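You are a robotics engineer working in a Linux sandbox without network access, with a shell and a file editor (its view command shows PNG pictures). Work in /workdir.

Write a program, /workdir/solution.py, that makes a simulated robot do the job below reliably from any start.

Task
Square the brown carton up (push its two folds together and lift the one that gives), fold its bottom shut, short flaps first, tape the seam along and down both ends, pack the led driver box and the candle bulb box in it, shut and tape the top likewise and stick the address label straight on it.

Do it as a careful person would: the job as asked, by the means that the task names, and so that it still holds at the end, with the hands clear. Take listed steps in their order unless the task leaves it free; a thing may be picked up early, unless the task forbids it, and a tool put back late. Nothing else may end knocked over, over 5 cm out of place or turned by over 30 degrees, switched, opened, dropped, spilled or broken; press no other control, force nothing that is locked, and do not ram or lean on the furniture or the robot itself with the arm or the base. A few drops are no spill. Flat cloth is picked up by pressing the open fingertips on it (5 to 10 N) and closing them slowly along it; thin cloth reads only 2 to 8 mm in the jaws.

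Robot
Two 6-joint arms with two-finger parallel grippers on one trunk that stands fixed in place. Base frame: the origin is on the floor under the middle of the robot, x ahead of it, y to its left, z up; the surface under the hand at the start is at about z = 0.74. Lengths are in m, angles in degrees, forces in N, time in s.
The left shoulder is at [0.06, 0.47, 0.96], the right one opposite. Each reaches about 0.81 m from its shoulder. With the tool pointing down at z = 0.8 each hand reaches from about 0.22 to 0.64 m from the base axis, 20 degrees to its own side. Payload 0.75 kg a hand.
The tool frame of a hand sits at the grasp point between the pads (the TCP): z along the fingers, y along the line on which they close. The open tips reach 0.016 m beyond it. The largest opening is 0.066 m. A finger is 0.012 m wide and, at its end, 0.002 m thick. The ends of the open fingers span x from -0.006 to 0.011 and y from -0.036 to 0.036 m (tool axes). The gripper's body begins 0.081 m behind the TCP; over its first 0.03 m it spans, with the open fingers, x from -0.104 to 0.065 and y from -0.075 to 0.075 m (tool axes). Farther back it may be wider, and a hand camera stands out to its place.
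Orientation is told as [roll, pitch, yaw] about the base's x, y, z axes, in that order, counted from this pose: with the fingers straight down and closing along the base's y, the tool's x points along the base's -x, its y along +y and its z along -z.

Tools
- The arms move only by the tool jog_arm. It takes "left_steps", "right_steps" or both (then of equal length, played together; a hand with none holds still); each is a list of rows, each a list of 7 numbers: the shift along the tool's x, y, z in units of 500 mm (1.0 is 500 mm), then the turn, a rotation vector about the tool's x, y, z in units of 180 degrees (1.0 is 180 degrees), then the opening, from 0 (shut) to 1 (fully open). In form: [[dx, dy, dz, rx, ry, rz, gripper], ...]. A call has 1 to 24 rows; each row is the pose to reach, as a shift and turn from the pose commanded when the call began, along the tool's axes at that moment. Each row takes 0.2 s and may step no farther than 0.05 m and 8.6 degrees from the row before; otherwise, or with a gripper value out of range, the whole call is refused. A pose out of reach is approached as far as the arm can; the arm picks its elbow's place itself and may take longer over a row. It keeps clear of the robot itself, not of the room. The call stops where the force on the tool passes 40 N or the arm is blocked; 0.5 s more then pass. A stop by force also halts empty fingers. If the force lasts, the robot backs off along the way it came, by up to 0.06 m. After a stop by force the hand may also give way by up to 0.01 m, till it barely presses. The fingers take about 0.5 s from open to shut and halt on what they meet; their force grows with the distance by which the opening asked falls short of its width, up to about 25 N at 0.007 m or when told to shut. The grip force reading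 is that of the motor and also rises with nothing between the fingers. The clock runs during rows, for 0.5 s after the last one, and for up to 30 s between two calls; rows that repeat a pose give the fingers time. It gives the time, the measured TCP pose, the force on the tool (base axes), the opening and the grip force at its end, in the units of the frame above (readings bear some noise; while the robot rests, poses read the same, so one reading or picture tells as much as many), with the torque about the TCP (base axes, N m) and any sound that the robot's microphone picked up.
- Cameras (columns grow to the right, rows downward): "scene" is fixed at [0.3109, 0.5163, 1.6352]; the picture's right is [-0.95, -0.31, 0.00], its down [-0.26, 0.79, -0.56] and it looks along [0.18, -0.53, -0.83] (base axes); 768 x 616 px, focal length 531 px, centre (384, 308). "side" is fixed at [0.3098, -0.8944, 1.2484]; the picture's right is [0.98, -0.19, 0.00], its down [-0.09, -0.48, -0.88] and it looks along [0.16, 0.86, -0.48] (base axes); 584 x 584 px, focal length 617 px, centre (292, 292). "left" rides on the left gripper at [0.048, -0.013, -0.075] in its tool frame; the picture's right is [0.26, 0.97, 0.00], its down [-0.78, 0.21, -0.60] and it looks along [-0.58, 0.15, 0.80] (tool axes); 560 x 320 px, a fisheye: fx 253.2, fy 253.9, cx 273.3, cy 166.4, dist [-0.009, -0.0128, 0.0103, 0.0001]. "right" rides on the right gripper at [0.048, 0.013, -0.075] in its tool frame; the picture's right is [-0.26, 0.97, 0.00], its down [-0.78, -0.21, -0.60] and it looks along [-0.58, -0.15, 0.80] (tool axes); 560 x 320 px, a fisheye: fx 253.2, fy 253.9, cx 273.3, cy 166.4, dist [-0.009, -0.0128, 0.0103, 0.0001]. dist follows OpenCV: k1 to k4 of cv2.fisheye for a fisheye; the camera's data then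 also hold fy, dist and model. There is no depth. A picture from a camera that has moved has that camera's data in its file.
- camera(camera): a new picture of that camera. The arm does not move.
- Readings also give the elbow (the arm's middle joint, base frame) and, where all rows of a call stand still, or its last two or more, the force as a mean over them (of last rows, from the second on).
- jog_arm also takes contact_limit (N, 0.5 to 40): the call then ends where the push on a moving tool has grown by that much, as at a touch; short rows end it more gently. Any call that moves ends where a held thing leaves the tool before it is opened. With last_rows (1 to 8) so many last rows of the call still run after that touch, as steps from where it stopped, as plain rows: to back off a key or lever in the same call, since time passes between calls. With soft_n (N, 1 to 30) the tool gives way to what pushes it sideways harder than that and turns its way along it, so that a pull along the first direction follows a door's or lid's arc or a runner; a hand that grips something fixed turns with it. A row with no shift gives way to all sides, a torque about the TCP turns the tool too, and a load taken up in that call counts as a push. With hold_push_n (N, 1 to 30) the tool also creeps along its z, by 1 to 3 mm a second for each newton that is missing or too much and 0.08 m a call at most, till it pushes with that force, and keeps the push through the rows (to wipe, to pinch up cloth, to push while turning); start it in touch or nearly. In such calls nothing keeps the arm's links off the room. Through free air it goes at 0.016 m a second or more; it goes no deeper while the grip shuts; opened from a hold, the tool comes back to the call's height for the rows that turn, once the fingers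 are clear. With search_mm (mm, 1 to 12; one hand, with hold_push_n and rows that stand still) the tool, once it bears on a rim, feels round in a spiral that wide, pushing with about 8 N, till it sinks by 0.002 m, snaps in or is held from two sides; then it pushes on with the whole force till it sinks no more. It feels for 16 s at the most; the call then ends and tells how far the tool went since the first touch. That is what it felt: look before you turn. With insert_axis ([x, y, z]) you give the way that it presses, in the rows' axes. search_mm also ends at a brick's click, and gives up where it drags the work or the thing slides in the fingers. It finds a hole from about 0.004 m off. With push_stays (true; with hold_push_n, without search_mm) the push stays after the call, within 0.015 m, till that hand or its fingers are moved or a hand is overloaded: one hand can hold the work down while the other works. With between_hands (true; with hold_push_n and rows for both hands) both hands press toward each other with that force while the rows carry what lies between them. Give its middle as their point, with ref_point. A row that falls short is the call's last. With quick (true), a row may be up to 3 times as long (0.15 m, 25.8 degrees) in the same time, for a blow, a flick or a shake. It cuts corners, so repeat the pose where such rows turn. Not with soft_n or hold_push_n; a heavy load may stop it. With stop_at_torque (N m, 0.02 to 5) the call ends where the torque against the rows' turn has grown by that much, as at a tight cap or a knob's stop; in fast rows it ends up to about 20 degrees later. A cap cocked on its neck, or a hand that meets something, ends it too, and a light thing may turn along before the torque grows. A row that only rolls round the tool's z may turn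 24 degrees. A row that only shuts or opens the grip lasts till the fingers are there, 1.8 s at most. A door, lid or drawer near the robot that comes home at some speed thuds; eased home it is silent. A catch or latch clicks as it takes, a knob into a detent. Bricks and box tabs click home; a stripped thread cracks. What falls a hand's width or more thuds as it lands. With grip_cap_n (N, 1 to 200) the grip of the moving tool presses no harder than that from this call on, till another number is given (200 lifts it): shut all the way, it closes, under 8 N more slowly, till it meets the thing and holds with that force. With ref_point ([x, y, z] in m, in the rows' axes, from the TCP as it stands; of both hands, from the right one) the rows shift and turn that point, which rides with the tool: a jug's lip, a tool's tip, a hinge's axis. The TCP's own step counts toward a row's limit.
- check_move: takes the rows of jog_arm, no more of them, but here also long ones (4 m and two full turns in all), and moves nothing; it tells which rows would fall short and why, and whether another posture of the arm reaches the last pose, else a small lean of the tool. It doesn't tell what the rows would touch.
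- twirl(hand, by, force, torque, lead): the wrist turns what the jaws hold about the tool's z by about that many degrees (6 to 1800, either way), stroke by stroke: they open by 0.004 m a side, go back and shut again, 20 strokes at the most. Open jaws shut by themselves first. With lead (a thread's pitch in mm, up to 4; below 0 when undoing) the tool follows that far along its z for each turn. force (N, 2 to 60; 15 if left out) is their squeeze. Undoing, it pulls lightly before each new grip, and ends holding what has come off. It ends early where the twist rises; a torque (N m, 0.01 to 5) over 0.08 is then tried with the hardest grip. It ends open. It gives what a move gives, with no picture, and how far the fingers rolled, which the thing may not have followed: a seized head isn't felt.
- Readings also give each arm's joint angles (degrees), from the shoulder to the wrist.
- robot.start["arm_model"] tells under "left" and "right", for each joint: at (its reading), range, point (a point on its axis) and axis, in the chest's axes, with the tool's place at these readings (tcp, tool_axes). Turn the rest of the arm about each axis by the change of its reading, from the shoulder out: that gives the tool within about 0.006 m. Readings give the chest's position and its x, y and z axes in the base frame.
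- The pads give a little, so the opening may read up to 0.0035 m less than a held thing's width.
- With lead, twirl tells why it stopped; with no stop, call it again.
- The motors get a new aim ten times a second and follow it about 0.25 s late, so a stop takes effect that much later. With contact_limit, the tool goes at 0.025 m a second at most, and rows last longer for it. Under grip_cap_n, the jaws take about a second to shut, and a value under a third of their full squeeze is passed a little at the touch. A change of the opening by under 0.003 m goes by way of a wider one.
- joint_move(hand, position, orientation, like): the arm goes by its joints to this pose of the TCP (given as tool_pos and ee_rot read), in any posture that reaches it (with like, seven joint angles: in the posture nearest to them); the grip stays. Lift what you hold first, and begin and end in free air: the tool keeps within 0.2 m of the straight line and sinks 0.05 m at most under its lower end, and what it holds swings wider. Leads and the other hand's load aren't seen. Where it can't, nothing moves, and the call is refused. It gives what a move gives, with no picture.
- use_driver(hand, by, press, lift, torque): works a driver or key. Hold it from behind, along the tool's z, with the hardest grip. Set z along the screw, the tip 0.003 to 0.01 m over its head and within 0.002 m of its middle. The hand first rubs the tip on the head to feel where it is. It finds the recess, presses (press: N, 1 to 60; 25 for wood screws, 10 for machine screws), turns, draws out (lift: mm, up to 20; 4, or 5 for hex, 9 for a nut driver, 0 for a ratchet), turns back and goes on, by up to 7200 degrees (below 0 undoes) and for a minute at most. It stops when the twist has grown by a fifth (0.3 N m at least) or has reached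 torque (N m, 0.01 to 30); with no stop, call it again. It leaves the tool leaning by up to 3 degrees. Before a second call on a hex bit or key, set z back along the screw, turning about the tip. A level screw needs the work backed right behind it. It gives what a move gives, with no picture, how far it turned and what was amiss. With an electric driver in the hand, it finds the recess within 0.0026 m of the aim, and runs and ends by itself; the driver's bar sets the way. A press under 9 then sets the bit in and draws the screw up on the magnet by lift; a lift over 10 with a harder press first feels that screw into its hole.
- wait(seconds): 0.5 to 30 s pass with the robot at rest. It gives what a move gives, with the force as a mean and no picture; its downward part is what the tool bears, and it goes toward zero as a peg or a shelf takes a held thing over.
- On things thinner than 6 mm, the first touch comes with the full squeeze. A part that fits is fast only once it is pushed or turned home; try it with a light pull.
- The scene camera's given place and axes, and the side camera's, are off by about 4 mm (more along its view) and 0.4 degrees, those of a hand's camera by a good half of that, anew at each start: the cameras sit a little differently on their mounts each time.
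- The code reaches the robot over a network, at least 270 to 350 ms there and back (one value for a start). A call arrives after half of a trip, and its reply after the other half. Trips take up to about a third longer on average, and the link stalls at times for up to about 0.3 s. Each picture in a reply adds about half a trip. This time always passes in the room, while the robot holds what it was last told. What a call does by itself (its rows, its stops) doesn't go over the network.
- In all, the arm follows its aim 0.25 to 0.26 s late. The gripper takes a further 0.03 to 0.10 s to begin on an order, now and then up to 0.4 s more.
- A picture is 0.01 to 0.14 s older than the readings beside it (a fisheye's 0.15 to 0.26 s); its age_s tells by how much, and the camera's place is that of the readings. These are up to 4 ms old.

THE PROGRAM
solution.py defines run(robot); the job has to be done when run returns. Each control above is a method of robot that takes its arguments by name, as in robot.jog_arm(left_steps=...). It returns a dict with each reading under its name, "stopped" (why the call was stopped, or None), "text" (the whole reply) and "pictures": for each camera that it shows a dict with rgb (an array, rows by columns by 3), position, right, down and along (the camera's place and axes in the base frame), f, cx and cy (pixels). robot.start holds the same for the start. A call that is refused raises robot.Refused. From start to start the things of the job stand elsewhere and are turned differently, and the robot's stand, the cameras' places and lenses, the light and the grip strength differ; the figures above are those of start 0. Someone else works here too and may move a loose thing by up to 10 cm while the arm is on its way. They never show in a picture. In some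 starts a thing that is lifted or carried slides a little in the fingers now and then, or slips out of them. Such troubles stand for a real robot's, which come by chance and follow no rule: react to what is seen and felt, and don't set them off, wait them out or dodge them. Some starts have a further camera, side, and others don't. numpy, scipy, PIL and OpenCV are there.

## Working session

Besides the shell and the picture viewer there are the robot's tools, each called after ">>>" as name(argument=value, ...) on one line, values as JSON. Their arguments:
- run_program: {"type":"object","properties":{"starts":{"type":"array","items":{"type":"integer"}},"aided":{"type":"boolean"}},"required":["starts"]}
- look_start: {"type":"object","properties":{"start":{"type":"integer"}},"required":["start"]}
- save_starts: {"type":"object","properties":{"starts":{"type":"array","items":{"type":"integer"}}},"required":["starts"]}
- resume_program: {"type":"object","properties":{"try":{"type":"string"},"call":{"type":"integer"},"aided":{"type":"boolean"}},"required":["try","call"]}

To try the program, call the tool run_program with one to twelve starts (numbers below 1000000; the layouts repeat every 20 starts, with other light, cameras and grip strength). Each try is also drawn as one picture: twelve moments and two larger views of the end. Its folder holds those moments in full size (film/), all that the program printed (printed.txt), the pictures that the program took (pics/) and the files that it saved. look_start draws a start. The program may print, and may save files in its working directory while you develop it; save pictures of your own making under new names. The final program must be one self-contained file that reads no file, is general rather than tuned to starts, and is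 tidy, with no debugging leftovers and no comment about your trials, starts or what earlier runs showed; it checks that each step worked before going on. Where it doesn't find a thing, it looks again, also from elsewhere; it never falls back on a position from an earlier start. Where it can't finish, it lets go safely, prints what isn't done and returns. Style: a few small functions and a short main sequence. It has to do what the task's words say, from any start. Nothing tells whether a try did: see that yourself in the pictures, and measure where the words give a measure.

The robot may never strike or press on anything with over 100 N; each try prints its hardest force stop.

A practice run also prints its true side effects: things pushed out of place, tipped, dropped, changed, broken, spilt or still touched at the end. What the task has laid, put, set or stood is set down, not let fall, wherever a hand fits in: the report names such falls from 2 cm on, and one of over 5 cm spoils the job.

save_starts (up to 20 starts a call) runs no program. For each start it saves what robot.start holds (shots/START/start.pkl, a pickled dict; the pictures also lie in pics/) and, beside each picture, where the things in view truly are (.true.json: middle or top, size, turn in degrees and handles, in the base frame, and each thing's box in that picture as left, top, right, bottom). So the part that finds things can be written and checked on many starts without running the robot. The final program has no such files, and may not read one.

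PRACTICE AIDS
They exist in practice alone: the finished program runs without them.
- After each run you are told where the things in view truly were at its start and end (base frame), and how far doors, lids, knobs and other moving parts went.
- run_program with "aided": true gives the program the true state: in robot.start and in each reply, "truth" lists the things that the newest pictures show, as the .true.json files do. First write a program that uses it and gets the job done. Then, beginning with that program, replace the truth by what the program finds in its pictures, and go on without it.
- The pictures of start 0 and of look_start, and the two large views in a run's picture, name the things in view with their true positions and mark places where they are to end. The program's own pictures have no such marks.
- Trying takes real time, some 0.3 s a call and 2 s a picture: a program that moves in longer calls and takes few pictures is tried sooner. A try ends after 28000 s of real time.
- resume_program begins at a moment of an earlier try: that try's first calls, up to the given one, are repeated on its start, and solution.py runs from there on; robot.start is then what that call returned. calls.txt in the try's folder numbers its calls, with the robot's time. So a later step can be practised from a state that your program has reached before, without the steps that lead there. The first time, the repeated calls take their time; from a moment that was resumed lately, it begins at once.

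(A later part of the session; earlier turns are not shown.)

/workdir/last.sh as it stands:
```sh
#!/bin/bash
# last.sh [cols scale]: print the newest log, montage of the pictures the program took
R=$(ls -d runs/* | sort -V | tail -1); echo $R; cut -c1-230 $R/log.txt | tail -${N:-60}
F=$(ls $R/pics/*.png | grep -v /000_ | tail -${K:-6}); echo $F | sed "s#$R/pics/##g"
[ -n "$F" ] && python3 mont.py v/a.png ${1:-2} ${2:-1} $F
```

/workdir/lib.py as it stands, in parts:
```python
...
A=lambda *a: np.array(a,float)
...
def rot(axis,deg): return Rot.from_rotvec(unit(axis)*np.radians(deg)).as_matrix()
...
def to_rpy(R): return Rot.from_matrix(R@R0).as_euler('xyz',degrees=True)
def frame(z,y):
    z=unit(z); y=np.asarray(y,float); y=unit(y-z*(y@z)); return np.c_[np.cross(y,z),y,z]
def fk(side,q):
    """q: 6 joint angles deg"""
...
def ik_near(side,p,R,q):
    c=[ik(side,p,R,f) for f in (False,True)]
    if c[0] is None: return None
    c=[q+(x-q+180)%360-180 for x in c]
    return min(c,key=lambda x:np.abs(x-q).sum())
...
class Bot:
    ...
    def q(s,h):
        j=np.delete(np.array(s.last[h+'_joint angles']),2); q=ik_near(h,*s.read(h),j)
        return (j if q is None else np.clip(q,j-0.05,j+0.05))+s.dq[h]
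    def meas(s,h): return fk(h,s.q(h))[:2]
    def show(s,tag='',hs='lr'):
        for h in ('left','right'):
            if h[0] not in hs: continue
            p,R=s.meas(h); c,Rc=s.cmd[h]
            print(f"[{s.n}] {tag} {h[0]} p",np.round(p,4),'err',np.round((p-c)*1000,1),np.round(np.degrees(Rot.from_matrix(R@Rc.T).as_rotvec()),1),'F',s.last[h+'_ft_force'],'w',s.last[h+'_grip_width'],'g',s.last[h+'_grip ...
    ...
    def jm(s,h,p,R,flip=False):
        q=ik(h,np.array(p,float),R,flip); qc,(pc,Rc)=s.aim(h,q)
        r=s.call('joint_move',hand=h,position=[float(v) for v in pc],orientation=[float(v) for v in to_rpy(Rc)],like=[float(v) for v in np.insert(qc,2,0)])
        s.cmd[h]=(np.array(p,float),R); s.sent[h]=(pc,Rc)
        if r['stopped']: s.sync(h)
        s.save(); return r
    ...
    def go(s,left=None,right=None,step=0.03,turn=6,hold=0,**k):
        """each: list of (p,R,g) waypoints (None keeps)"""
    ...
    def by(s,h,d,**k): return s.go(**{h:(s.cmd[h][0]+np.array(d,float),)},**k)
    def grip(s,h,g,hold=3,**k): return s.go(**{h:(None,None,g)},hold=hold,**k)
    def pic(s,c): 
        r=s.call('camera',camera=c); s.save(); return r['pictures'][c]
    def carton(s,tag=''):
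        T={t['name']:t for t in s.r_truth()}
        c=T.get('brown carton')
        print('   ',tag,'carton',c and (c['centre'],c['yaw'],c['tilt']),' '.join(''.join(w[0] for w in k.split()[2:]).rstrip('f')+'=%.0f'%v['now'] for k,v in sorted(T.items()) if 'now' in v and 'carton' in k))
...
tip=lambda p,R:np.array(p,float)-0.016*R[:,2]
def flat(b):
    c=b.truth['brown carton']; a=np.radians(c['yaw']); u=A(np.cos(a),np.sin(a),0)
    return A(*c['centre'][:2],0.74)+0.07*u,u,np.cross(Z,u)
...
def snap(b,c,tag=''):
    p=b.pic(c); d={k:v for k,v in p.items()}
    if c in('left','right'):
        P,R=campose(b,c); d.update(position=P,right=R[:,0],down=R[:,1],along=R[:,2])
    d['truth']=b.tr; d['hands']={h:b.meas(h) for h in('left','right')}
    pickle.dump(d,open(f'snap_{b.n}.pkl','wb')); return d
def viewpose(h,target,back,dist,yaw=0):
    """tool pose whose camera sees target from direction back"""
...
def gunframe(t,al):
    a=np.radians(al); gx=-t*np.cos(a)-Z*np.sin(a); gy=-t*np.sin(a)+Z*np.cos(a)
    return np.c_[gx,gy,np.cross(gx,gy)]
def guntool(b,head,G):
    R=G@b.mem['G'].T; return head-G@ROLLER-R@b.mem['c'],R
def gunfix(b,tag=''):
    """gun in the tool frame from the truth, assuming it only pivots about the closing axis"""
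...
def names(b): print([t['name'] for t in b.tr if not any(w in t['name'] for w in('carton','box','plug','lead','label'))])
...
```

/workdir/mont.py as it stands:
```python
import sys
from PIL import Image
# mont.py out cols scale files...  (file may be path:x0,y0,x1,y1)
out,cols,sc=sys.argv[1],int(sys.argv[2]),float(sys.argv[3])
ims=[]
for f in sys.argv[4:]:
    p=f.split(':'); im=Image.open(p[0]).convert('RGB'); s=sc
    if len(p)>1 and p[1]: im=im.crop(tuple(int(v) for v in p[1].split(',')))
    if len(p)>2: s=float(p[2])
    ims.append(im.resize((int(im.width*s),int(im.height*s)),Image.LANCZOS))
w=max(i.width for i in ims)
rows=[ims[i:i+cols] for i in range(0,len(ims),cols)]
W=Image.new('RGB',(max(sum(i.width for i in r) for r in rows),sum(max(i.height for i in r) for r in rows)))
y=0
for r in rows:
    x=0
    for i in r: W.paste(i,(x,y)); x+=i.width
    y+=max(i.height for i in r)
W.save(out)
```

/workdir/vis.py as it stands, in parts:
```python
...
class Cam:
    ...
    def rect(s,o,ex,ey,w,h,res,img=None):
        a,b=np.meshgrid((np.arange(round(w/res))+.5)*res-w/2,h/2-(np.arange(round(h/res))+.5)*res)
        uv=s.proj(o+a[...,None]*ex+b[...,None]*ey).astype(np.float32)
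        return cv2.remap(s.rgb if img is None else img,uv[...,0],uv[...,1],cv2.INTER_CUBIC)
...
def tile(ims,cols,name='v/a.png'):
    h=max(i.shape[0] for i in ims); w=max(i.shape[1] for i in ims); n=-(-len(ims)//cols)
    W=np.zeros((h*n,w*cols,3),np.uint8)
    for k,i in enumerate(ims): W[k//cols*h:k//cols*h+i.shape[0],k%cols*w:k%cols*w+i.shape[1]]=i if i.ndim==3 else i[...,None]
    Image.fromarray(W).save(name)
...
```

View /workdir/v/a.png

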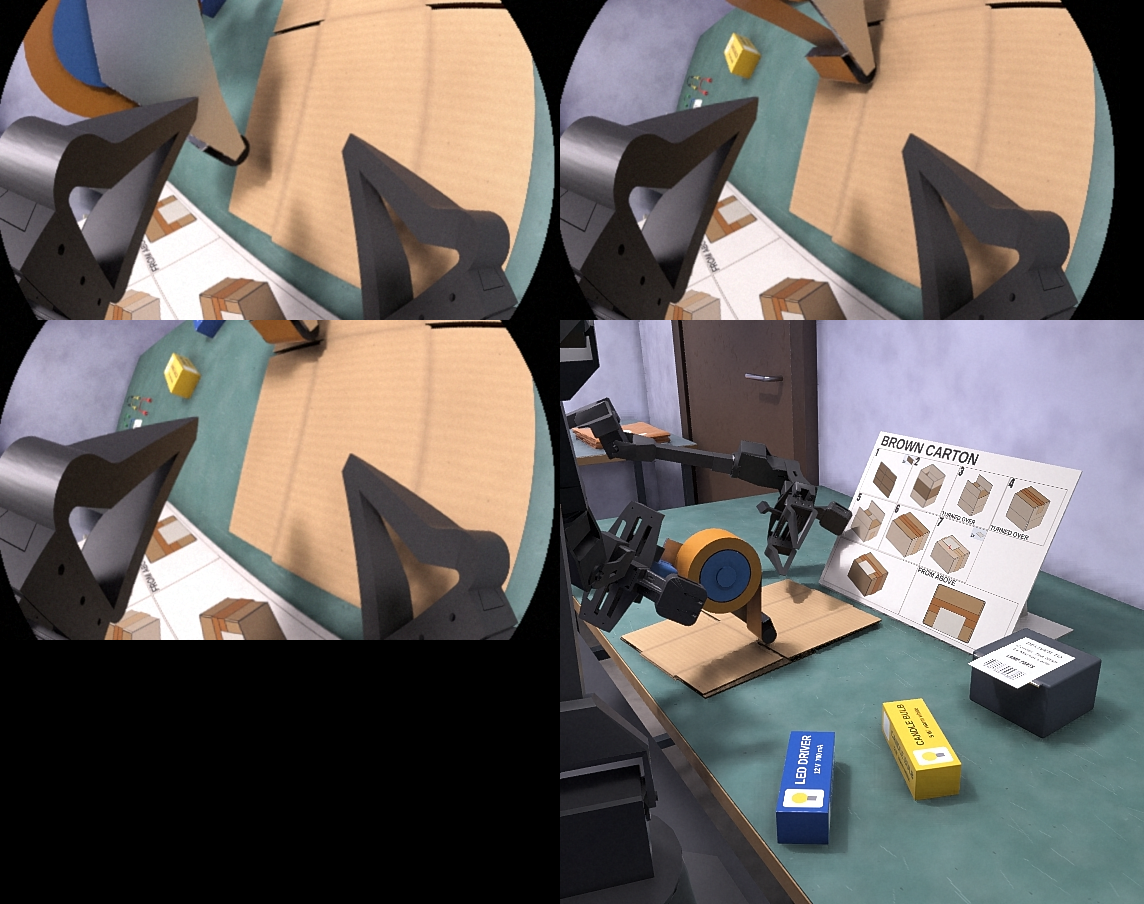

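```bash
cd /workdir && cat > exp.py <<'E'
def main(robot):
    b=Bot(robot,'/workdir/runs/018_start10/state_27.pkl')
    t=-X; G=gunframe(t,65); h0=A(0.53,0.03,0.7525+0.012)
    b.go(right=guntool(b,h0+0.05*Z,G)); b.show('over','r')
    b.jm('left',*viewpose('left',h0+0.06*t,A(0.2,1,0.9),0.24,yaw=0))
    snap(b,'left'); b.mem['G'],b.mem['c']=gunfix(b)
    for dz in (0.0,-0.012,-0.024):
        b.go(right=guntool(b,h0+dz*Z,G),step=0.01); b.show(f'dz{dz}','r'); gunfix(b)
    for d in (0.02,0.05,0.08):
        b.go(right=guntool(b,h0+d*t-0.024*Z,G),step=0.01); b.show(f'd{d}','r'); gunfix(b); b.carton()
    snap(b,'left'); names(b)
    b.go(right=guntool(b,h0+0.13*t+0.03*Z,G),step=0.01); b.show(f'up','r'); gunfix(b); b.carton()
    snap(b,'left'); b.pic('side'); names(b)
E
python3 dry.py
```

```text
 ok
```

>>> resume_program(try="018_start10", call=27, aided=true)

```text
start 10: the program ran to its end; ended at 64 s after 13 calls; force stops 0; side effects: order gun is still touched; picture: runs/021_start10/film.png
truly, at the start (base frame, m): brown carton middle [0.378, 0.083, 0.742], turned 9.0 degrees; led driver box middle [0.314, -0.302, 0.76], turned 55.0 degrees; brown carton inside top [0.385, 0.039, 0.813], turned 9.0 degrees; candle bulb box middle [0.453, -0.313, 0.76], turned 69.0 degrees; address label middle [0.622, -0.304, 0.815], turned -84.0 degrees; brown carton left bottom flap middle [0.362, -0.003, 0.748], turned to 0.0 degrees (shut 90.0, open 0.0); brown carton left wall middle [0.348, 0.078, 0.748], turned to 2.0 degrees (shut 90.0, open 0.0); brown carton front bottom flap middle [0.392, -0.002, 0.742], turned to 0.0 degrees (shut 90.0, open 0.0); brown carton left top flap middle [0.335, 0.16, 0.748], turned to 0.0 degrees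 (shut 90.0, open 0.0); brown carton front top flap middle [0.364, 0.168, 0.742], turned to 0.0 degrees (shut 90.0, open 0.0); label feeder middle [0.648, -0.301, 0.777], turned -84.0 degrees; brown carton back wall middle [0.516, 0.106, 0.751], turned to 178.0 degrees (shut 90.0, open 0.0); brown carton back bottom flap middle [0.53, 0.021, 0.751], turned to 0.0 degrees (shut 90.0, open 0.0); brown carton back top flap middle [0.502, 0.191, 0.751], turned to 0.0 degrees (shut 90.0, open 0.0); brown carton right bottom flap middle [0.559, 0.03, 0.744], turned to -0.0 degrees (shut 90.0, open 0.0); brown carton right top flap middle [0.532, 0.192, 0.744], turned to -0.0 degrees (shut 90.0, open 0.0)
truly, at the end (base frame, m): brown carton middle [0.378, 0.083, 0.742], turned 9.0 degrees; led driver box middle [0.314, -0.302, 0.76], turned 55.0 degrees; brown carton inside top [0.385, 0.039, 0.813], turned 9.0 degrees; candle bulb box middle [0.453, -0.313, 0.76], turned 69.0 degrees; address label middle [0.622, -0.304, 0.815], turned -84.0 degrees; blue tape gun middle [0.381, 0.025, 0.93], turned -2.0 degrees; brown carton back wall middle [0.516, 0.106, 0.751], turned to 178.0 degrees (shut 90.0, open 0.0); brown carton back top flap middle [0.502, 0.191, 0.751], turned to 0.0 degrees (shut 90.0, open 0.0); brown carton back bottom flap middle [0.53, 0.021, 0.75], turned to 0.5 degrees (shut 90.0, open 0.0); brown carton right bottom flap middle [0.559, 0.03, 0.744], turned to -0.0 degrees (shut 90.0, open 0.0); brown carton front top flap middle [0.364, 0.168, 0.742], turned to -0.0 degrees (shut 90.0, open 0.0); brown carton left wall middle [0.348, 0.078, 0.748], turned to 2.0 degrees (shut 90.0, open 0.0); brown carton left top flap middle [0.335, 0.16, 0.748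], turned to 0.0 degrees (shut 90.0, open 0.0); brown carton front bottom flap middle [0.392, -0.002, 0.742], turned to 0.1 degrees (shut 90.0, open 0.0); brown carton left bottom flap middle [0.362, -0.003, 0.748], turned to 0.0 degrees (shut 90.0, open 0.0); carton leaflet middle [0.757, 0.012, 0.873], turned -84.0 degrees
truly, parts that move: brown carton left bottom flap turns from 90 (shut) to 0 (open) degrees: 0 at the start, 0 to 0 on the way, 0 at the end; brown carton left wall turns from 90 (shut) to 0 (open) degrees: 2 at the start, 2 to 2 on the way, 2 at the end; brown carton front bottom flap turns from 90 (shut) to 0 (open) degrees: 0 at the start, 0 to 0.1 on the way, 0.1 at the end; brown carton left top flap turns from 90 (shut) to 0 (open) degrees: 0 at the start, 0 to 0 on the way, 0 at the end; brown carton front top flap turns from 90 (shut) to 0 (open) degrees: 0 at the start, 0 to 0 on the way, -0 at the end; brown carton back wall turns from 90 (shut) to 0 (open) degrees: 178 at the start, 178 to 178 on the way, 178 at the end; brown carton back bottom flap turns from 90 (shut) to 0 (open) degrees: 0 at the start, 0 to 0.5 on the way, 0.5 at the end; brown carton back top flap turns from 90 (shut) to 0 (open) degrees: 0 at the start, 0 to 0 on the way, 0 at the end
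```

```bash
cd /workdir && K=3 ./last.sh 3 0.8
```

```text
runs/021_start10
[28] over r p [0.4744 0.0238 1.0001] err [-0.1 -3.7 -8.7] [-0.8  1.3 -0.5] F [-7.9, -7.6, -4.6] w 0.0218 g 22.8
     gun pivot 47.7 pry -0.2 tcp in gun [-0.0581 -0.016   0.0052] roller [0.5235 0.0251 0.8048]
[31] dz0.0 r p [0.4772 0.0243 0.9577] err [ 0.6 -0.4 -1.6] [-0.5  0.2  0. ] F [0.5, 0.0, 3.3] w 0.0218 g 22.8
     gun pivot 47.9 pry -0.4 tcp in gun [-0.0577 -0.0161  0.0043] roller [0.5287 0.0262 0.7629]
[32] dz-0.012 r p [0.4787 0.0253 0.9554] err [2.1 0.6 8.1] [ 0.4 -1.4  0.3] F [-0.1, 0.3, 7.1] w 0.0218 g 23.0
     gun pivot 48.2 pry -0.3 tcp in gun [-0.0577 -0.0164  0.0047] roller [0.5361 0.0298 0.7624]
[33] dz-0.024 r p [0.48   0.0263 0.9501] err [ 3.4  1.5 14.8] [ 0.7 -2.8  0.9] F [0.1, 1.0, 11.3] w 0.0218 g 23.1
     gun pivot 48.2 pry 2.6 tcp in gun [-0.0564 -0.0189  0.0041] roller [0.5512 0.0319 0.7621]
[34] d0.02 r p [0.4621 0.0228 0.948 ] err [ 5.4 -1.9 12.7] [-0.1 -3.1  0.9] F [8.1, 6.8, 3.1] w 0.0222 g 23.0
     gun pivot 47.6 pry 3.9 tcp in gun [-0.056  -0.0199  0.0045] roller [0.5385 0.0284 0.762 ]
     carton ([0.378, 0.083, 0.745], 9.0, 2) bb=0 bt=0 bw=178 fb=0 ft=0 lb=0 lt=0 lw=2 rb=0 rt=-0
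[35] d0.05 r p [0.4316 0.0226 0.9487] err [ 5.  -2.1 13.5] [ 0.2 -3.2  0.9] F [6.3, 4.8, 2.5] w 0.0226 g 23.1
     gun pivot 47.8 pry 4.3 tcp in gun [-0.056  -0.0204  0.0037] roller [0.5096 0.0275 0.7632]
     carton ([0.378, 0.083, 0.745], 9.0, 2) bb=0 bt=0 bw=178 fb=0 ft=0 lb=0 lt=0 lw=2 rb=0 rt=-0
[36] d0.08 r p [0.4011 0.0235 0.9483] err [ 4.4 -1.3 13.1] [ 0.3 -3.3  1.1] F [5.6, 4.9, 3.6] w 0.0226 g 22.7
     gun pivot 48.0 pry 5.5 tcp in gun [-0.056  -0.021   0.0039] roller [0.4828 0.0285 0.764 ]
     carton ([0.378, 0.083, 0.742], 9.0, 0) bb=0 bt=0 bw=178 fb=0 ft=0 lb=0 lt=0 lw=2 rb=-0 rt=-0
['blue tape gun']
[38] up r p [0.3432 0.0224 0.9765] err [ -3.5  -2.4 -12.8] [-1.1  1.6 -0.2] F [6.1, 8.7, -7.9] w 0.0218 g 23.2
     gun pivot 47.3 pry 1.0 tcp in gun [-0.0576 -0.0163  0.0042] roller [0.3937 0.024  0.7809]
     carton ([0.378, 0.083, 0.742], 9.0, 0) bb=0 bt=0 bw=178 fb=0 ft=-0 lb=0 lt=0 lw=2 rb=-0 rt=-0
['blue tape gun']
050_left.png 052_left.png 053_side.png
```

View /workdir/v/a.png

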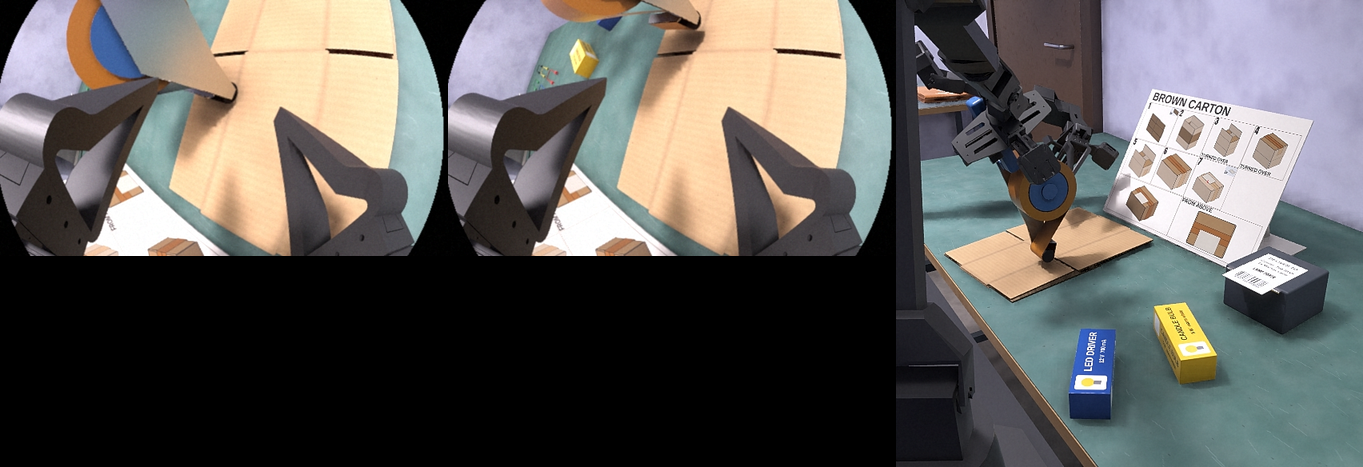

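```bash
cd /workdir && cat > exp.py <<'E'
def main(robot):
    b=Bot(robot,'/workdir/runs/011_start10/state_31.pkl')
    b.by('left',0.1*Z)
    c=A(0.40,0.10,0.93)
    for name,R,g in (('xz',frame(A(0.0,-1,-0.0),Z),0),('yz',frame(A(0.0,-1,0),X),1),('yz',frame(A(0.0,-1,0),X),0)):
        if name=='yz' and R[2,0]<0: R=R@rot(Z,180)
        if name=='xz' and R[0,0]>0: R=R@rot(Z,180)
        b.jm('left',c,R); b.grip('left',g)
        if name=='xz': b.jm('right',*viewpose('right',c+A(0,0.05,0),A(-0.05,-0.55,1),0.27,yaw=0))
        snap(b,'right'); b.show(name)
E
python3 dry.py
```

```text
 ok
```

>>> resume_program(try="011_start10", call=31, aided=true)

```text
start 10: the program ran to its end; ended at 81 s after 11 calls; force stops 0; side effects: none; picture: runs/022_start10/film.png
truly, at the start (base frame, m): brown carton middle [0.378, 0.083, 0.742], turned 9.0 degrees; led driver box middle [0.314, -0.302, 0.76], turned 55.0 degrees; brown carton inside top [0.385, 0.039, 0.813], turned 9.0 degrees; candle bulb box middle [0.453, -0.313, 0.76], turned 69.0 degrees; address label middle [0.622, -0.304, 0.815], turned -84.0 degrees; brown carton left bottom flap middle [0.362, -0.003, 0.748], turned to 0.0 degrees (shut 90.0, open 0.0); brown carton left wall middle [0.348, 0.078, 0.748], turned to 2.0 degrees (shut 90.0, open 0.0); brown carton front bottom flap middle [0.392, -0.002, 0.742], turned to 0.0 degrees (shut 90.0, open 0.0); brown carton left top flap middle [0.335, 0.16, 0.748], turned to 0.0 degrees (shut 90.0, open 0.0); brown carton front top flap middle [0.364, 0.168, 0.742], turned to 0.0 degrees (shut 90.0, open 0.0); label feeder middle [0.648, -0.301, 0.777], turned -84.0 degrees; brown carton back wall middle [0.516, 0.106, 0.751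], turned to 178.0 degrees (shut 90.0, open 0.0); brown carton back bottom flap middle [0.53, 0.021, 0.751], turned to 0.0 degrees (shut 90.0, open 0.0); brown carton back top flap middle [0.502, 0.191, 0.751], turned to 0.0 degrees (shut 90.0, open 0.0); brown carton right bottom flap middle [0.559, 0.03, 0.744], turned to -0.0 degrees (shut 90.0, open 0.0); brown carton right top flap middle [0.532, 0.192, 0.744], turned to -0.0 degrees (shut 90.0, open 0.0)
truly, at the end (base frame, m): brown carton middle [0.434, 0.119, 0.742], turned -88.0 degrees; led driver box middle [0.314, -0.302, 0.76], turned 55.0 degrees; brown carton inside top [0.389, 0.117, 0.813], turned -88.0 degrees; candle bulb box middle [0.453, -0.313, 0.76], turned 69.0 degrees; address label middle [0.622, -0.304, 0.815], turned -84.0 degrees; brown carton left wall middle [0.432, 0.149, 0.748], turned to 2.0 degrees (shut 90.0, open 0.0); brown carton left bottom flap middle [0.35, 0.146, 0.748], turned to 0.0 degrees (shut 90.0, open 0.0); brown carton front bottom flap middle [0.347, 0.115, 0.742], turned to 0.1 degrees (shut 90.0, open 0.0); brown carton back wall middle [0.439, -0.021, 0.751], turned to 178.0 degrees (shut 90.0, open 0.0); brown carton left top flap middle [0.515, 0.152, 0.748], turned to 0.0 degrees (shut 90.0, open 0.0); brown carton front top flap middle [0.52, 0.122, 0.742], turned to 0.1 degrees (shut 90.0, open 0.0); brown carton back bottom flap middle [0.353, -0.024, 0.75], turned to 0.2 degrees (shut 90.0, open 0.0); brown carton right bottom flap middle [0.358, -0.054, 0.744], turned to -0.0 degrees (shut 90.0, open 0.0); brown carton back top flap middle [0.526, -0.017, 0.75], turned to 0.5 degrees (shut 90.0, open 0.0); carton leaflet middle [0.76, 0.011, 0.873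], turned -84.0 degrees
truly, parts that move: brown carton left bottom flap turns from 90 (shut) to 0 (open) degrees: 0 at the start, 0 to 0 on the way, 0 at the end; brown carton left wall turns from 90 (shut) to 0 (open) degrees: 2 at the start, 2 to 2 on the way, 2 at the end; brown carton front bottom flap turns from 90 (shut) to 0 (open) degrees: 0 at the start, 0 to 0.1 on the way, 0.1 at the end; brown carton left top flap turns from 90 (shut) to 0 (open) degrees: 0 at the start, 0 to 0 on the way, 0 at the end; brown carton front top flap turns from 90 (shut) to 0 (open) degrees: 0 at the start, 0 to 0.1 on the way, 0.1 at the end; brown carton back wall turns from 90 (shut) to 0 (open) degrees: 178 at the start, 178 to 178 on the way, 178 at the end; brown carton back bottom flap turns from 90 (shut) to 0 (open) degrees: 0 at the start, 0 to 0.2 on the way, 0.2 at the end; brown carton back top flap turns from 90 (shut) to 0 (open) degrees: 0 at the start, 0 to 0.5 on the way, 0.5 at the end
```

```bash
cd /workdir && K=3 ./last.sh 3 0.8; cat > an4.py <<'E'
from vis import *
import glob
ims=[]
for k,f in enumerate(sorted(glob.glob('runs/022_start10/snap_*.pkl'))):
    d=pickle.load(open(f,'rb')); cam=Cam(d); p,R=d['hands']['left']; e=R[:,0] if k==0 else R[:,1]
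    im=cam.rect(p-0.09*R[:,2],e,R[:,2],0.26,0.24,0.0006).copy()
    for x in np.arange(-.12,.13,.02): cv2.line(im,(int((x+.13)/.0006),0),(int((x+.13)/.0006),400),(255,0,0) if abs(x)<1e-6 else (90,90,255),1)
    for y in np.arange(-.2,.03,.02): cv2.line(im,(0,int((.03-y)/.0006)),(850,int((.03-y)/.0006)),(255,0,0) if abs(y)<1e-6 else (90,90,255),1)
    ims.append((255*(im/255)**0.6).astype(np.uint8))
tile(ims,3)
E
python3 an4.py
```

```text
runs/022_start10
[36] xz l p [0.4006 0.1007 0.9297] err [ 0.6  0.7 -0.3] [ 0.3 -0.1  0.1] F [6.0, -3.2, -5.6] w 0.0 g 16.7
[36] xz r p [0.4033 0.0504 1.085 ] err [-2.3 -0.1  1.5] [-0.3 -0.1  0.3] F [-2.6, -2.0, 0.2] w 0.0659 g 0.1
[39] yz l p [0.4011 0.1009 0.9302] err [1.1 0.9 0.2] [0.3 0.2 0.3] F [1.7, -2.2, -4.1] w 0.0659 g 0.0
[39] yz r p [0.4034 0.0507 1.0847] err [-2.2  0.2  1.2] [-0.2  0.   0.3] F [1.2, 1.1, 2.0] w 0.0659 g 0.1
[42] yz l p [0.4011 0.101  0.9309] err [1.1 1.  0.9] [0.3 0.2 0.3] F [1.5, -1.3, -2.5] w 0.0 g 18.0
[42] yz r p [0.4032 0.0507 1.0835] err [-2.4  0.2 -0. ] [-0.4  0.2  0.3] F [1.7, -0.1, 2.0] w 0.0659 g 0.0
048_right.png 052_right.png 056_right.png
```

View /workdir/v/a.png

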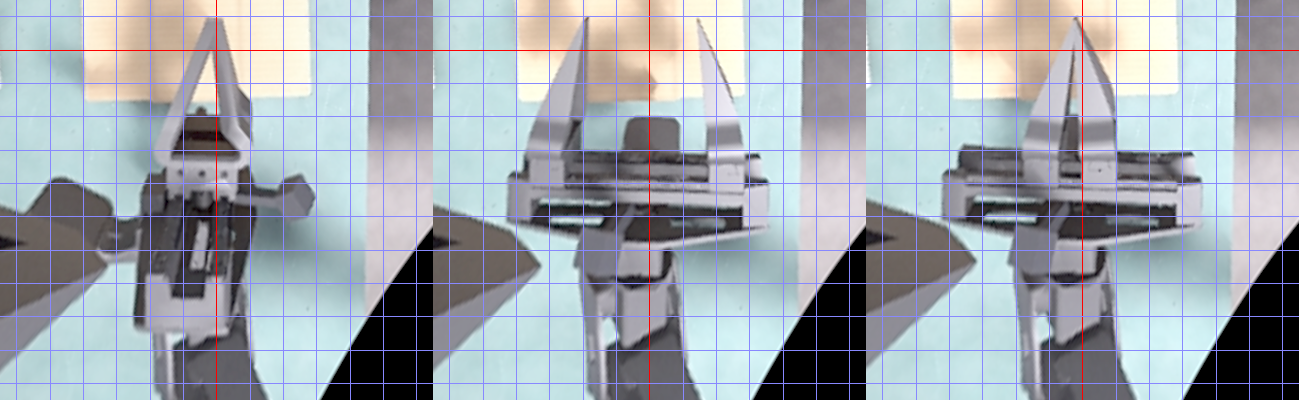

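```bash
cd /workdir && cat > exp.py <<'E'
def lean(d,t,y):
    """tool pointing down, tipped by t degrees toward d"""
    return frame(-Z*np.cos(np.radians(t))+d*np.sin(np.radians(t)),y)
def main(robot):
    b=Bot(robot,'/workdir/runs/011_start10/state_31.pkl')
    o,u,v=flat(b)
    Rl=lean(u,42,-u); Rr=lean(-u,0,-v)
    print(to_rpy(Rl),to_rpy(Rr),Rl[:,0],Rr[:,0])
    L=o-0.171*u; Rt=o+0.171*u
    b.by('left',0.05*Z)
    b.jm('left',tip(L-0.02*u+0.05*Z,Rl),Rl); b.jm('right',tip(Rt+0.02*u+0.08*Z,Rr),Rr)
    b.go(left=(tip(L-0.012*u+0.008*Z,Rl),None,0),right=(tip(Rt+0.015*u+0.008*Z,Rr),None,1),step=0.02); b.show('near')
    b.go(left=(tip(L-0.008*u-0.004*Z,Rl),),right=(tip(Rt+0.012*u+0.004*Z,Rr),),step=0.005); b.show('table'); print(b.meas('left')[0]+0.016*Rl[:,2]-L)
    for ov,h in ((0,0),(5,0),(10,8),(10,16),(15,16),(20,16),(25,16),(30,16),(36,16),(42,16)):
        b.go(left=(tip(L+ov/2000*u+0.001*Z,Rl),),right=(tip(Rt+(0.006-ov/2000)*u+(0.004+h/1000)*Z,Rr),),step=0.005); b.show(f'ov{ov} h{h}'); b.carton()
        if b.truth['brown carton left wall']['now']>10: break
    b.pic('left'); b.pic('side')
E
python3 dry.py v | head -3; python3 dry.py
```

```text
[-42.   0.   2.] [ 0.  0. 92.] [-0.9994 -0.0349 -0.    ] [ 0.0349 -0.9994 -0.    ]
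[35] near l p [0.4387 0.2394 0.7666] err [ 9.  -3.2  6.7] [-0.3 -1.7 -0. ] F [4.7, -4.4, -2.9] w 0.0 g 16.9
[35] near r p [ 0.445  -0.1321  0.7699] err [2.1 4.8 5.9] [ 0.9 -0.7 -0.2] F [0.7, 0.8, -0.3] w 0.0659 g 0.1
 ok
```

>>> resume_program(try="011_start10", call=31, aided=true)

```text
start 10: the program ran to its end; ended at 83 s after 17 calls; force stops 0; side effects: order is still touched; order back is still touched; order left is still touched; picture: runs/023_start10/film.png
truly, at the start (base frame, m): brown carton middle [0.378, 0.083, 0.742], turned 9.0 degrees; led driver box middle [0.314, -0.302, 0.76], turned 55.0 degrees; brown carton inside top [0.385, 0.039, 0.813], turned 9.0 degrees; candle bulb box middle [0.453, -0.313, 0.76], turned 69.0 degrees; address label middle [0.622, -0.304, 0.815], turned -84.0 degrees; brown carton left bottom flap middle [0.362, -0.003, 0.748], turned to 0.0 degrees (shut 90.0, open 0.0); brown carton left wall middle [0.348, 0.078, 0.748], turned to 2.0 degrees (shut 90.0, open 0.0); brown carton front bottom flap middle [0.392, -0.002, 0.742], turned to 0.0 degrees (shut 90.0, open 0.0); brown carton left top flap middle [0.335, 0.16, 0.748], turned to 0.0 degrees (shut 90.0, open 0.0); brown carton front top flap middle [0.364, 0.168, 0.742], turned to 0.0 degrees (shut 90.0, open 0.0); label feeder middle [0.648, -0.301, 0.777], turned -84.0 degrees; brown carton back wall middle [0.516, 0.106, 0.751], turned to 178.0 degrees (shut 90.0, open 0.0); brown carton back bottom flap middle [0.53, 0.021, 0.751], turned to 0.0 degrees (shut 90.0, open 0.0); brown carton back top flap middle [0.502, 0.191, 0.751], turned to 0.0 degrees (shut 90.0, open 0.0); brown carton right bottom flap middle [0.559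, 0.03, 0.744], turned to -0.0 degrees (shut 90.0, open 0.0); brown carton right top flap middle [0.532, 0.192, 0.744], turned to -0.0 degrees (shut 90.0, open 0.0)
truly, at the end (base frame, m): brown carton middle [0.446, 0.116, 0.744], turned -88.0 degrees; led driver box middle [0.314, -0.302, 0.76], turned 55.0 degrees; brown carton inside top [0.402, 0.116, 0.816], turned -88.0 degrees; candle bulb box middle [0.453, -0.313, 0.76], turned 69.0 degrees; address label middle [0.622, -0.304, 0.815], turned -84.0 degrees; brown carton right wall middle [0.452, -0.054, 0.751], turned to 2.0 degrees (shut 90.0, open 0.0); brown carton left wall middle [0.445, 0.146, 0.75], turned to 2.0 degrees (shut 90.0, open 0.0); brown carton back wall middle [0.451, -0.024, 0.757], turned to 178.0 degrees (shut 90.0, open 0.0); brown carton right bottom flap middle [0.369, -0.057, 0.751], turned to -0.0 degrees (shut 90.0, open 0.0); brown carton right top flap middle [0.534, -0.051, 0.751], turned to -0.0 degrees (shut 90.0, open 0.0); brown carton left top flap middle [0.528, 0.149, 0.75], turned to 0.0 degrees (shut 90.0, open 0.0); brown carton left bottom flap middle [0.363, 0.143, 0.75], turned to 0.0 degrees (shut 90.0, open 0.0); brown carton back bottom flap middle [0.365, -0.027, 0.757], turned to 0.2 degrees (shut 90.0, open 0.0); brown carton back top flap middle [0.537, -0.021, 0.757], turned to 0.5 degrees (shut 90.0, open 0.0); brown carton front bottom flap middle [0.36, 0.113, 0.744], turned to 0.1 degrees (shut 90.0, open 0.0); label feeder middle [0.648, -0.301, 0.777], turned -84.0 degrees
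truly, parts that move: brown carton left bottom flap turns from 90 (shut) to 0 (open) degrees: 0 at the start, 0 to 0 on the way, 0 at the end; brown carton left wall turns from 90 (shut) to 0 (open) degrees: 2 at the start, 2 to 2 on the way, 2 at the end; brown carton front bottom flap turns from 90 (shut) to 0 (open) degrees: 0 at the start, 0 to 0.1 on the way, 0.1 at the end; brown carton left top flap turns from 90 (shut) to 0 (open) degrees: 0 at the start, 0 to 0 on the way, 0 at the end; brown carton front top flap turns from 90 (shut) to 0 (open) degrees: 0 at the start, 0 to 0.1 on the way, 0.1 at the end; brown carton back wall turns from 90 (shut) to 0 (open) degrees: 178 at the start, 178 to 178 on the way, 178 at the end; brown carton back bottom flap turns from 90 (shut) to 0 (open) degrees: 0 at the start, 0 to 0.2 on the way, 0.2 at the end; brown carton back top flap turns from 90 (shut) to 0 (open) degrees: 0 at the start, 0 to 0.5 on the way, 0.5 at the end
```

```bash
cd /workdir && K=2 ./last.sh 2 0.9 | sed 's/bb=0 bt=0//; s/fb=.*lw/lw/; s/ w 0.*//'
```

```text
runs/023_start10
[-42.   0.   2.] [ 0.  0. 92.] [-0.9994 -0.0349 -0.    ] [ 0.0349 -0.9994 -0.    ]
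[35] near l p [0.4324 0.2421 0.7623] err [ 2.7 -0.5  2.4] [-0.1 -0.4 -0.2] F [-4.8, 1.9, 3.5]
[35] near r p [ 0.4423 -0.1374  0.7654] err [-0.7 -0.6  1.4] [ 0.   0.4 -0.3] F [-6.2, -5.0, 2.1]
[36] table l p [0.4337 0.2393 0.7539] err [3.9 0.6 6. ] [-0.2 -0.7 -0.2] F [-11.5, 6.6, 15.1]
[36] table r p [ 0.4446 -0.1307  0.7642] err [1.7 3.1 4.2] [ 0.6 -0.4 -0.2] F [-4.4, -4.6, 3.4]
[0.0036 0.0086 0.002 ]
[37] ov0 h0 l p [0.4335 0.2316 0.7548] err [3.4 1.  1.9] [ 0.1 -0.5  0.2] F [-0.9, 2.0, -5.1]
[37] ov0 h0 r p [ 0.4427 -0.1268  0.7626] err [0.  1.1 2.6] [ 0.   0.  -0.2] F [-7.6, -6.9, 1.3]
     carton ([0.434, 0.118, 0.742], -88.0, 0)  bw=178 lw=2 rb=-0 rt=-0 rw=2
[38] ov5 h0 l p [0.4348 0.2311 0.755 ] err [4.6 3.  2.1] [ 0.  -0.6  0.4] F [-2.8, 3.5, -0.9]
[38] ov5 h0 r p [ 0.4436 -0.1267  0.7616] err [ 1.1 -1.3  1.6] [-0.1  0.1 -0.3] F [-6.3, -9.5, 1.6]
     carton ([0.435, 0.118, 0.743], -88.0, 1)  bw=178 lw=2 rb=-0 rt=-0 rw=2
[39] ov10 h8 l p [0.4377 0.2304 0.756 ] err [7.4 4.7 3.1] [-0.  -0.7  0.9] F [-3.8, 5.2, 1.4]
[39] ov10 h8 r p [ 0.4465 -0.1268  0.7675] err [ 4.1 -3.9 -0.5] [-0.3  0.4 -0.5] F [-0.3, -2.1, -5.5]
     carton ([0.439, 0.117, 0.742], -88.0, 0)  bw=178 lw=2 rb=-0 rt=-0 rw=2
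[40] ov10 h16 l p [0.4383 0.2302 0.7566] err [8.  4.6 3.7] [-0.1 -0.9  0.9] F [-2.6, 4.8, 1.5]
[40] ov10 h16 r p [ 0.4471 -0.1259  0.7761] err [ 4.7 -3.1  0.1] [-0.2  0.2 -0.5] F [4.1, -0.1, -5.4]
     carton ([0.439, 0.117, 0.745], -88.0, 2)  bw=178 lw=2 rb=-0 rt=-0 rw=2
[41] ov15 h16 l p [0.4393 0.2303 0.7563] err [8.9 7.1 3.4] [ 0.  -0.6  1.6] F [-4.5, 5.8, 4.6]
[41] ov15 h16 r p [ 0.4473 -0.1259  0.7761] err [ 5.  -5.6  0.1] [-0.1  0.2 -0.5] F [-2.2, -6.1, 1.1]
     carton ([0.44, 0.117, 0.745], -88.0, 2)  bw=178 lw=2 rb=-0 rt=-0 rw=2
[42] ov20 h16 l p [0.44   0.2299 0.7563] err [9.6 9.2 3.4] [-0.1 -0.7  1.7] F [-4.8, 8.6, 9.2]
[42] ov20 h16 r p [ 0.4476 -0.1263  0.7761] err [ 5.3 -8.4  0.1] [-0.1  0.2 -0.6] F [-4.5, -7.9, 2.0]
     carton ([0.441, 0.117, 0.745], -88.0, 2)  bw=178 lw=2 rb=-0 rt=-0 rw=2
[43] ov25 h16 l p [0.4403 0.2298 0.7563] err [ 9.7 11.7  3.4] [-0.  -0.7  1.8] F [-7.0, 9.6, 9.1]
[43] ov25 h16 r p [ 0.4488 -0.1268  0.7751] err [  6.7 -11.4  -0.9] [-0.5  0.2 -0.5] F [-8.7, -13.1, 2.5]
     carton ([0.441, 0.117, 0.745], -88.0, 2)  bw=178 lw=2 rb=-0 rt=-0 rw=2
[44] ov30 h16 l p [0.442  0.2293 0.7562] err [11.4 13.7  3.3] [ 0.1 -0.8  2. ] F [-9.1, 10.0, 10.6]
[44] ov30 h16 r p [ 0.4505 -0.1268  0.7741] err [  8.4 -13.9  -1.9] [-0.6  0.2 -0.5] F [-7.6, -14.9, 1.6]
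     carton ([0.443, 0.117, 0.744], -88.0, 2)  bw=178 lw=2 rb=-0 rt=-0 rw=2
[45] ov36 h16 l p [0.4438 0.229  0.7562] err [13.1 16.3  3.3] [ 0.1 -0.9  2.2] F [-8.6, 12.8, 9.9]
[45] ov36 h16 r p [ 0.4527 -0.1272  0.775 ] err [ 10.7 -17.3  -1. ] [-0.8  0.2 -0.5] F [-8.7, -16.7, 1.7]
     carton ([0.445, 0.116, 0.745], -88.0, 2)  bw=178 lw=2 rb=-0 rt=-0 rw=2
[46] ov42 h16 l p [0.4448 0.2288 0.7562] err [13.9 19.1  3.3] [ 0.2 -0.9  2.5] F [-8.5, 14.3, 11.5]
[46] ov42 h16 r p [ 0.4537 -0.1275  0.7739] err [ 11.8 -20.6  -2.1] [-1.2  0.3 -0.5] F [-8.6, -16.8, 2.2]
     carton ([0.446, 0.116, 0.744], -88.0, 1)  bw=178 lw=2 rb=-0 rt=-0 rw=2
062_left.png 063_side.png
```

```bash
cd /workdir && cat >> lib.py <<'E'
def lean(d,t,y):
    """tool pointing down, tipped by t degrees toward d"""
    return frame(-Z*np.cos(np.radians(t))+d*np.sin(np.radians(t)),y)
def brief(b,tag=''):
    T={t['name']:t for t in b.tr}; c=T.get('brown carton'); s=f'[{b.n}] {tag}'
    for h in('left','right'):
        p,R=b.meas(h); s+=f" {h[0].upper()}{np.round((p+0.016*R[:,2])*1000).astype(int)} e{np.round((p-b.cmd[h][0])*1000).astype(int)} F{np.round(b.last[h+'_ft_force']).astype(int)}"
    if c: s+=f" c{np.round(A(*c['centre'])*1000).astype(int)} y{c['yaw']:.0f} t{c['tilt']}"
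    s+=' '+' '.join(''.join(w[0] for w in k.split()[2:]).rstrip('f')+'%.0f'%v['now'] for k,v in sorted(T.items()) if 'now' in v and 'carton' in k and abs(v['now'])>1 and 'back wall' not in k)
    print(' '.join(s.split()).replace('[ ','['))
def theta(b): 
    T={t['name']:t for t in b.tr}
    for k in('left','right'):
        if f'brown carton {k} wall' in T: return T[f'brown carton {k} wall']['now']
    return 180-T['brown carton back wall']['now']
E
cat > exp.py <<'E'
def main(robot):
    b=Bot(robot,'/workdir/runs/023_start10/state_46.pkl')
    o,u,v=flat(b); Rr=b.cmd['right'][1]; P=b.cmd['right'][0]+0.016*Rr[:,2]; L=P-0.327*u; L[2]=0.744
    for a in (6,10,14,18,22,26):
        b.go(right=(tip(L+0.327*(u*np.cos(np.radians(a))+Z*np.sin(np.radians(a))),Rr),),step=0.008); brief(b,f'a{a}')
        if theta(b)>10: break
    else:
      for d in (0.01,0.02,0.03,0.04):
        b.by('right',-0.01*(u*0.9+Z*0.44),step=0.005); brief(b,f'd{d}')
        if theta(b)>10: break
    b.pic('left'); b.pic('side')
E
python3 dry.py
```

```text
 ok
```

>>> resume_program(try="023_start10", call=46, aided=true)

```text
start 10: the program ran to its end; ended at 98 s after 12 calls; force stops 0; side effects: order is still touched; picture: runs/024_start10/film.png
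truly, at the start (base frame, m): brown carton middle [0.378, 0.083, 0.742], turned 9.0 degrees; led driver box middle [0.314, -0.302, 0.76], turned 55.0 degrees; brown carton inside top [0.385, 0.039, 0.813], turned 9.0 degrees; candle bulb box middle [0.453, -0.313, 0.76], turned 69.0 degrees; address label middle [0.622, -0.304, 0.815], turned -84.0 degrees; brown carton left bottom flap middle [0.362, -0.003, 0.748], turned to 0.0 degrees (shut 90.0, open 0.0); brown carton left wall middle [0.348, 0.078, 0.748], turned to 2.0 degrees (shut 90.0, open 0.0); brown carton front bottom flap middle [0.392, -0.002, 0.742], turned to 0.0 degrees (shut 90.0, open 0.0); brown carton left top flap middle [0.335, 0.16, 0.748], turned to 0.0 degrees (shut 90.0, open 0.0); brown carton front top flap middle [0.364, 0.168, 0.742], turned to 0.0 degrees (shut 90.0, open 0.0); label feeder middle [0.648, -0.301, 0.777], turned -84.0 degrees; brown carton back wall middle [0.516, 0.106, 0.751], turned to 178.0 degrees (shut 90.0, open 0.0); brown carton back bottom flap middle [0.53, 0.021, 0.751], turned to 0.0 degrees (shut 90.0, open 0.0); brown carton back top flap middle [0.502, 0.191, 0.751], turned to 0.0 degrees (shut 90.0, open 0.0); brown carton right bottom flap middle [0.559, 0.03, 0.744], turned to -0.0 degrees (shut 90.0, open 0.0); brown carton right top flap middle [0.532, 0.192, 0.744], turned to -0.0 degrees (shut 90.0, open 0.0)
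truly, at the end (base frame, m): brown carton middle [0.443, 0.096, 0.742], turned -85.0 degrees; led driver box middle [0.314, -0.302, 0.76], turned 55.0 degrees; brown carton inside top [0.399, 0.092, 0.813], turned -85.0 degrees; candle bulb box middle [0.453, -0.313, 0.76], turned 69.0 degrees; address label middle [0.622, -0.304, 0.815], turned -84.0 degrees; brown carton left wall middle [0.441, 0.126, 0.748], turned to 2.0 degrees (shut 90.0, open 0.0); brown carton left top flap middle [0.523, 0.133, 0.748], turned to 0.0 degrees (shut 90.0, open 0.0); brown carton left bottom flap middle [0.358, 0.119, 0.748], turned to 0.0 degrees (shut 90.0, open 0.0); brown carton front top flap middle [0.529, 0.103, 0.742], turned to 0.1 degrees (shut 90.0, open 0.0); brown carton back wall middle [0.455, -0.044, 0.751], turned to 178.0 degrees (shut 90.0, open 0.0); brown carton front bottom flap middle [0.357, 0.089, 0.742], turned to 0.1 degrees (shut 90.0, open 0.0); brown carton right wall middle [0.457, -0.074, 0.744], turned to 2.0 degrees (shut 90.0, open 0.0); brown carton back bottom flap middle [0.369, -0.051, 0.75], turned to 0.2 degrees (shut 90.0, open 0.0); brown carton right bottom flap middle [0.375, -0.08, 0.744], turned to 0.1 degrees (shut 90.0, open 0.0); brown carton back top flap middle [0.541, -0.036, 0.75], turned to 0.5 degrees (shut 90.0, open 0.0); brown carton right top flap middle [0.539, -0.067, 0.744], turned to -0.1 degrees (shut 90.0, open 0.0)
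truly, parts that move: brown carton left bottom flap turns from 90 (shut) to 0 (open) degrees: 0 at the start, 0 to 0 on the way, 0 at the end; brown carton left wall turns from 90 (shut) to 0 (open) degrees: 2 at the start, 2 to 2 on the way, 2 at the end; brown carton front bottom flap turns from 90 (shut) to 0 (open) degrees: 0 at the start, 0 to 0.1 on the way, 0.1 at the end; brown carton left top flap turns from 90 (shut) to 0 (open) degrees: 0 at the start, 0 to 0 on the way, 0 at the end; brown carton front top flap turns from 90 (shut) to 0 (open) degrees: 0 at the start, 0 to 0.1 on the way, 0.1 at the end; brown carton back wall turns from 90 (shut) to 0 (open) degrees: 178 at the start, 178 to 178 on the way, 178 at the end; brown carton back bottom flap turns from 90 (shut) to 0 (open) degrees: 0 at the start, 0 to 0.2 on the way, 0.2 at the end; brown carton back top flap turns from 90 (shut) to 0 (open) degrees: 0 at the start, 0 to 0.5 on the way, 0.5 at the end
```

```bash
cd /workdir && K=2 ./last.sh 2 0.9
```

```text
runs/024_start10
[47] a6 L[446 218 744] e[14 19 3] F[-7 14 11] R[455 -127 775] e[13 -22 -3] F[0 -9 -5] c[447 116 749] y-88 t4 lw2 rw2
[48] a10 L[436 199 744] e[4 0 3] F[-5 3 5] R[438 -98 803] e[-4 4 3] F[1 1 -4] c[443 97 742] y-85 t0 lw2 rw2
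[49] a14 L[436 198 745] e[5 -1 4] F[-5 2 5] R[442 -97 825] e[0 1 2] F[1 1 -5] c[443 97 742] y-85 t0 lw2 rw2
[50] a18 L[436 198 745] e[5 -1 4] F[-4 2 5] R[440 -90 846] e[-1 1 1] F[2 2 -5] c[443 96 742] y-85 t0 lw2 rw2
[51] a22 L[436 198 745] e[5 -1 4] F[-4 3 4] R[439 -82 868] e[-2 1 1] F[-2 -2 -2] c[443 96 742] y-85 t0 lw2 rw2
[52] a26 L[436 198 745] e[5 -1 4] F[-4 2 5] R[440 -73 889] e[-1 0 2] F[-9 -10 -2] c[443 96 742] y-85 t0 lw2 rw2
[53] d0.01 L[437 198 744] e[5 -1 3] F[-3 2 5] R[439 -64 885] e[-1 1 2] F[-9 -10 -1] c[443 96 742] y-85 t0 lw2 rw2
[54] d0.02 L[437 198 744] e[5 -1 3] F[-4 1 4] R[440 -56 880] e[0 0 2] F[-10 -12 -2] c[443 96 742] y-85 t0 lw2 rw2
[55] d0.03 L[437 198 744] e[6 -1 3] F[-3 2 5] R[438 -46 877] e[-1 1 3] F[-7 -9 -1] c[443 96 742] y-85 t0 lw2 rw2
[56] d0.04 L[437 198 744] e[6 -1 3] F[-3 2 5] R[437 -37 872] e[-2 1 2] F[-10 -11 -1] c[443 96 742] y-85 t0 lw2 rw2
076_left.png 077_side.png
```

```bash
cd /workdir && cat >> lib.py <<'E'
def jac(h,q,off=np.zeros(3)):
    p,R,_=fk(h,q); J=np.zeros((6,6))
    for i in range(6):
        d=np.zeros(6); d[i]=0.01; p2,R2,_=fk(h,q+d)
        J[:3,i]=(p2+R2@off-p-R@off)/np.radians(0.01); J[3:,i]=Rot.from_matrix(R2@R.T).as_rotvec()/np.radians(0.01)
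    return J
E
cat > an5.py <<'E'
from lib import *
import glob
D=[]
for f in glob.glob('runs/*/state_*.pkl'):
    s=pickle.load(open(f,'rb'))
    for h in('left','right'):
        L=s['last']; j=np.delete(np.array(L[h+'_joint angles']),2)
        qc=ik_near(h,*s['sent'][h],j)
        if qc is None or abs(j[4])<15 or np.abs(qc-j).max()>12 or np.abs(qc-j).max()<0.06: continue
        tau=jac(h,j).T@np.r_[L[h+'_ft_force'],L[h+'_ft_torque']]
        D.append(np.r_[np.radians(j-qc),tau,j])
D=np.unique(np.array(D).round(5),axis=0); print(len(D))
for i in range(6):
    x,y=D[:,i],D[:,6+i]; q=D[:,12:]
    a=0.306*np.cos(np.radians(78.8-q[:,1])); b=0.3*np.cos(np.radians(q[:,1]+q[:,2]-90))
    M=np.c_[x,np.ones_like(x),a,b]
    r=least_squares(lambda c:M@c-y,np.zeros(4),loss='soft_l1',f_scale=0.1); e=M@r.x-y
    print(i,r.x.round(2),'res',np.median(abs(e)).round(3),'range deg',np.degrees([x.min(),x.max()]).round(1),'tau',y.min().round(1),y.max().round(1))
E
python3 an5.py
```

```text
Traceback (most recent call last):
  File "/workdir/an5.py", line 7, in <module>
    L=s['last']; j=np.delete(np.array(L[h+'_joint angles']),2)
      ~^^^^^^^^
TypeError: tuple indices must be integers or slices, not str
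```

```bash
cd /workdir && sed -i "s/    for h in('left','right'):/    if not isinstance(s,dict) or 'sent' not in s: continue\n    for h in('left','right'):/" an5.py && python3 an5.py
```

```text
444
0 [65.55  0.25  0.18 -1.08] res 0.206 range deg [-5.1  0.6] tau -5.1 2.9
1 [ 8.33 -0.01 -0.45  0.23] res 0.676 range deg [-9.5  3. ] tau -7.6 5.7
2 [123.75  -1.01   4.33  -1.26] res 0.624 range deg [-7.   2.1] tau -5.3 5.4
3 [20.92 -0.26 -0.46  1.11] res 0.102 range deg [-1.9  1.5] tau -2.1 0.5
4 [ 1.7  -1.35  4.62  3.29] res 0.601 range deg [-0.9 10. ] tau -3.4 4.2
5 [ 6.79 -0.02  0.04  0.03] res 0.027 range deg [-3.3  2.8] tau -0.6 0.3
```

```bash
cd /workdir && cat >> an5.py <<'E'
import cv2
W=np.full((520,1200,3),255,np.uint8)
for i in range(6):
    x,y=np.degrees(D[:,i]),D[:,6+i]; ox,oy=(i%3)*400+200,(i//3)*260+130; sy=120/np.abs(y).max()
    cv2.line(W,(ox-190,oy),(ox+190,oy),(0,0,0)); cv2.line(W,(ox,oy-125),(ox,oy+125),(0,0,0)); cv2.putText(W,f'{i} +-5deg, {np.abs(y).max():.1f}Nm',(ox-190,oy-110),0,0.5,(0,0,0))
    for a,c in zip(x,y): cv2.circle(W,(int(ox+np.clip(a,-5,5)*38),int(oy-c*sy)),2,(200,0,0),-1)
cv2.imwrite('v/a.png',W)
E
python3 an5.py >/dev/null
```

```text
(no output)
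```

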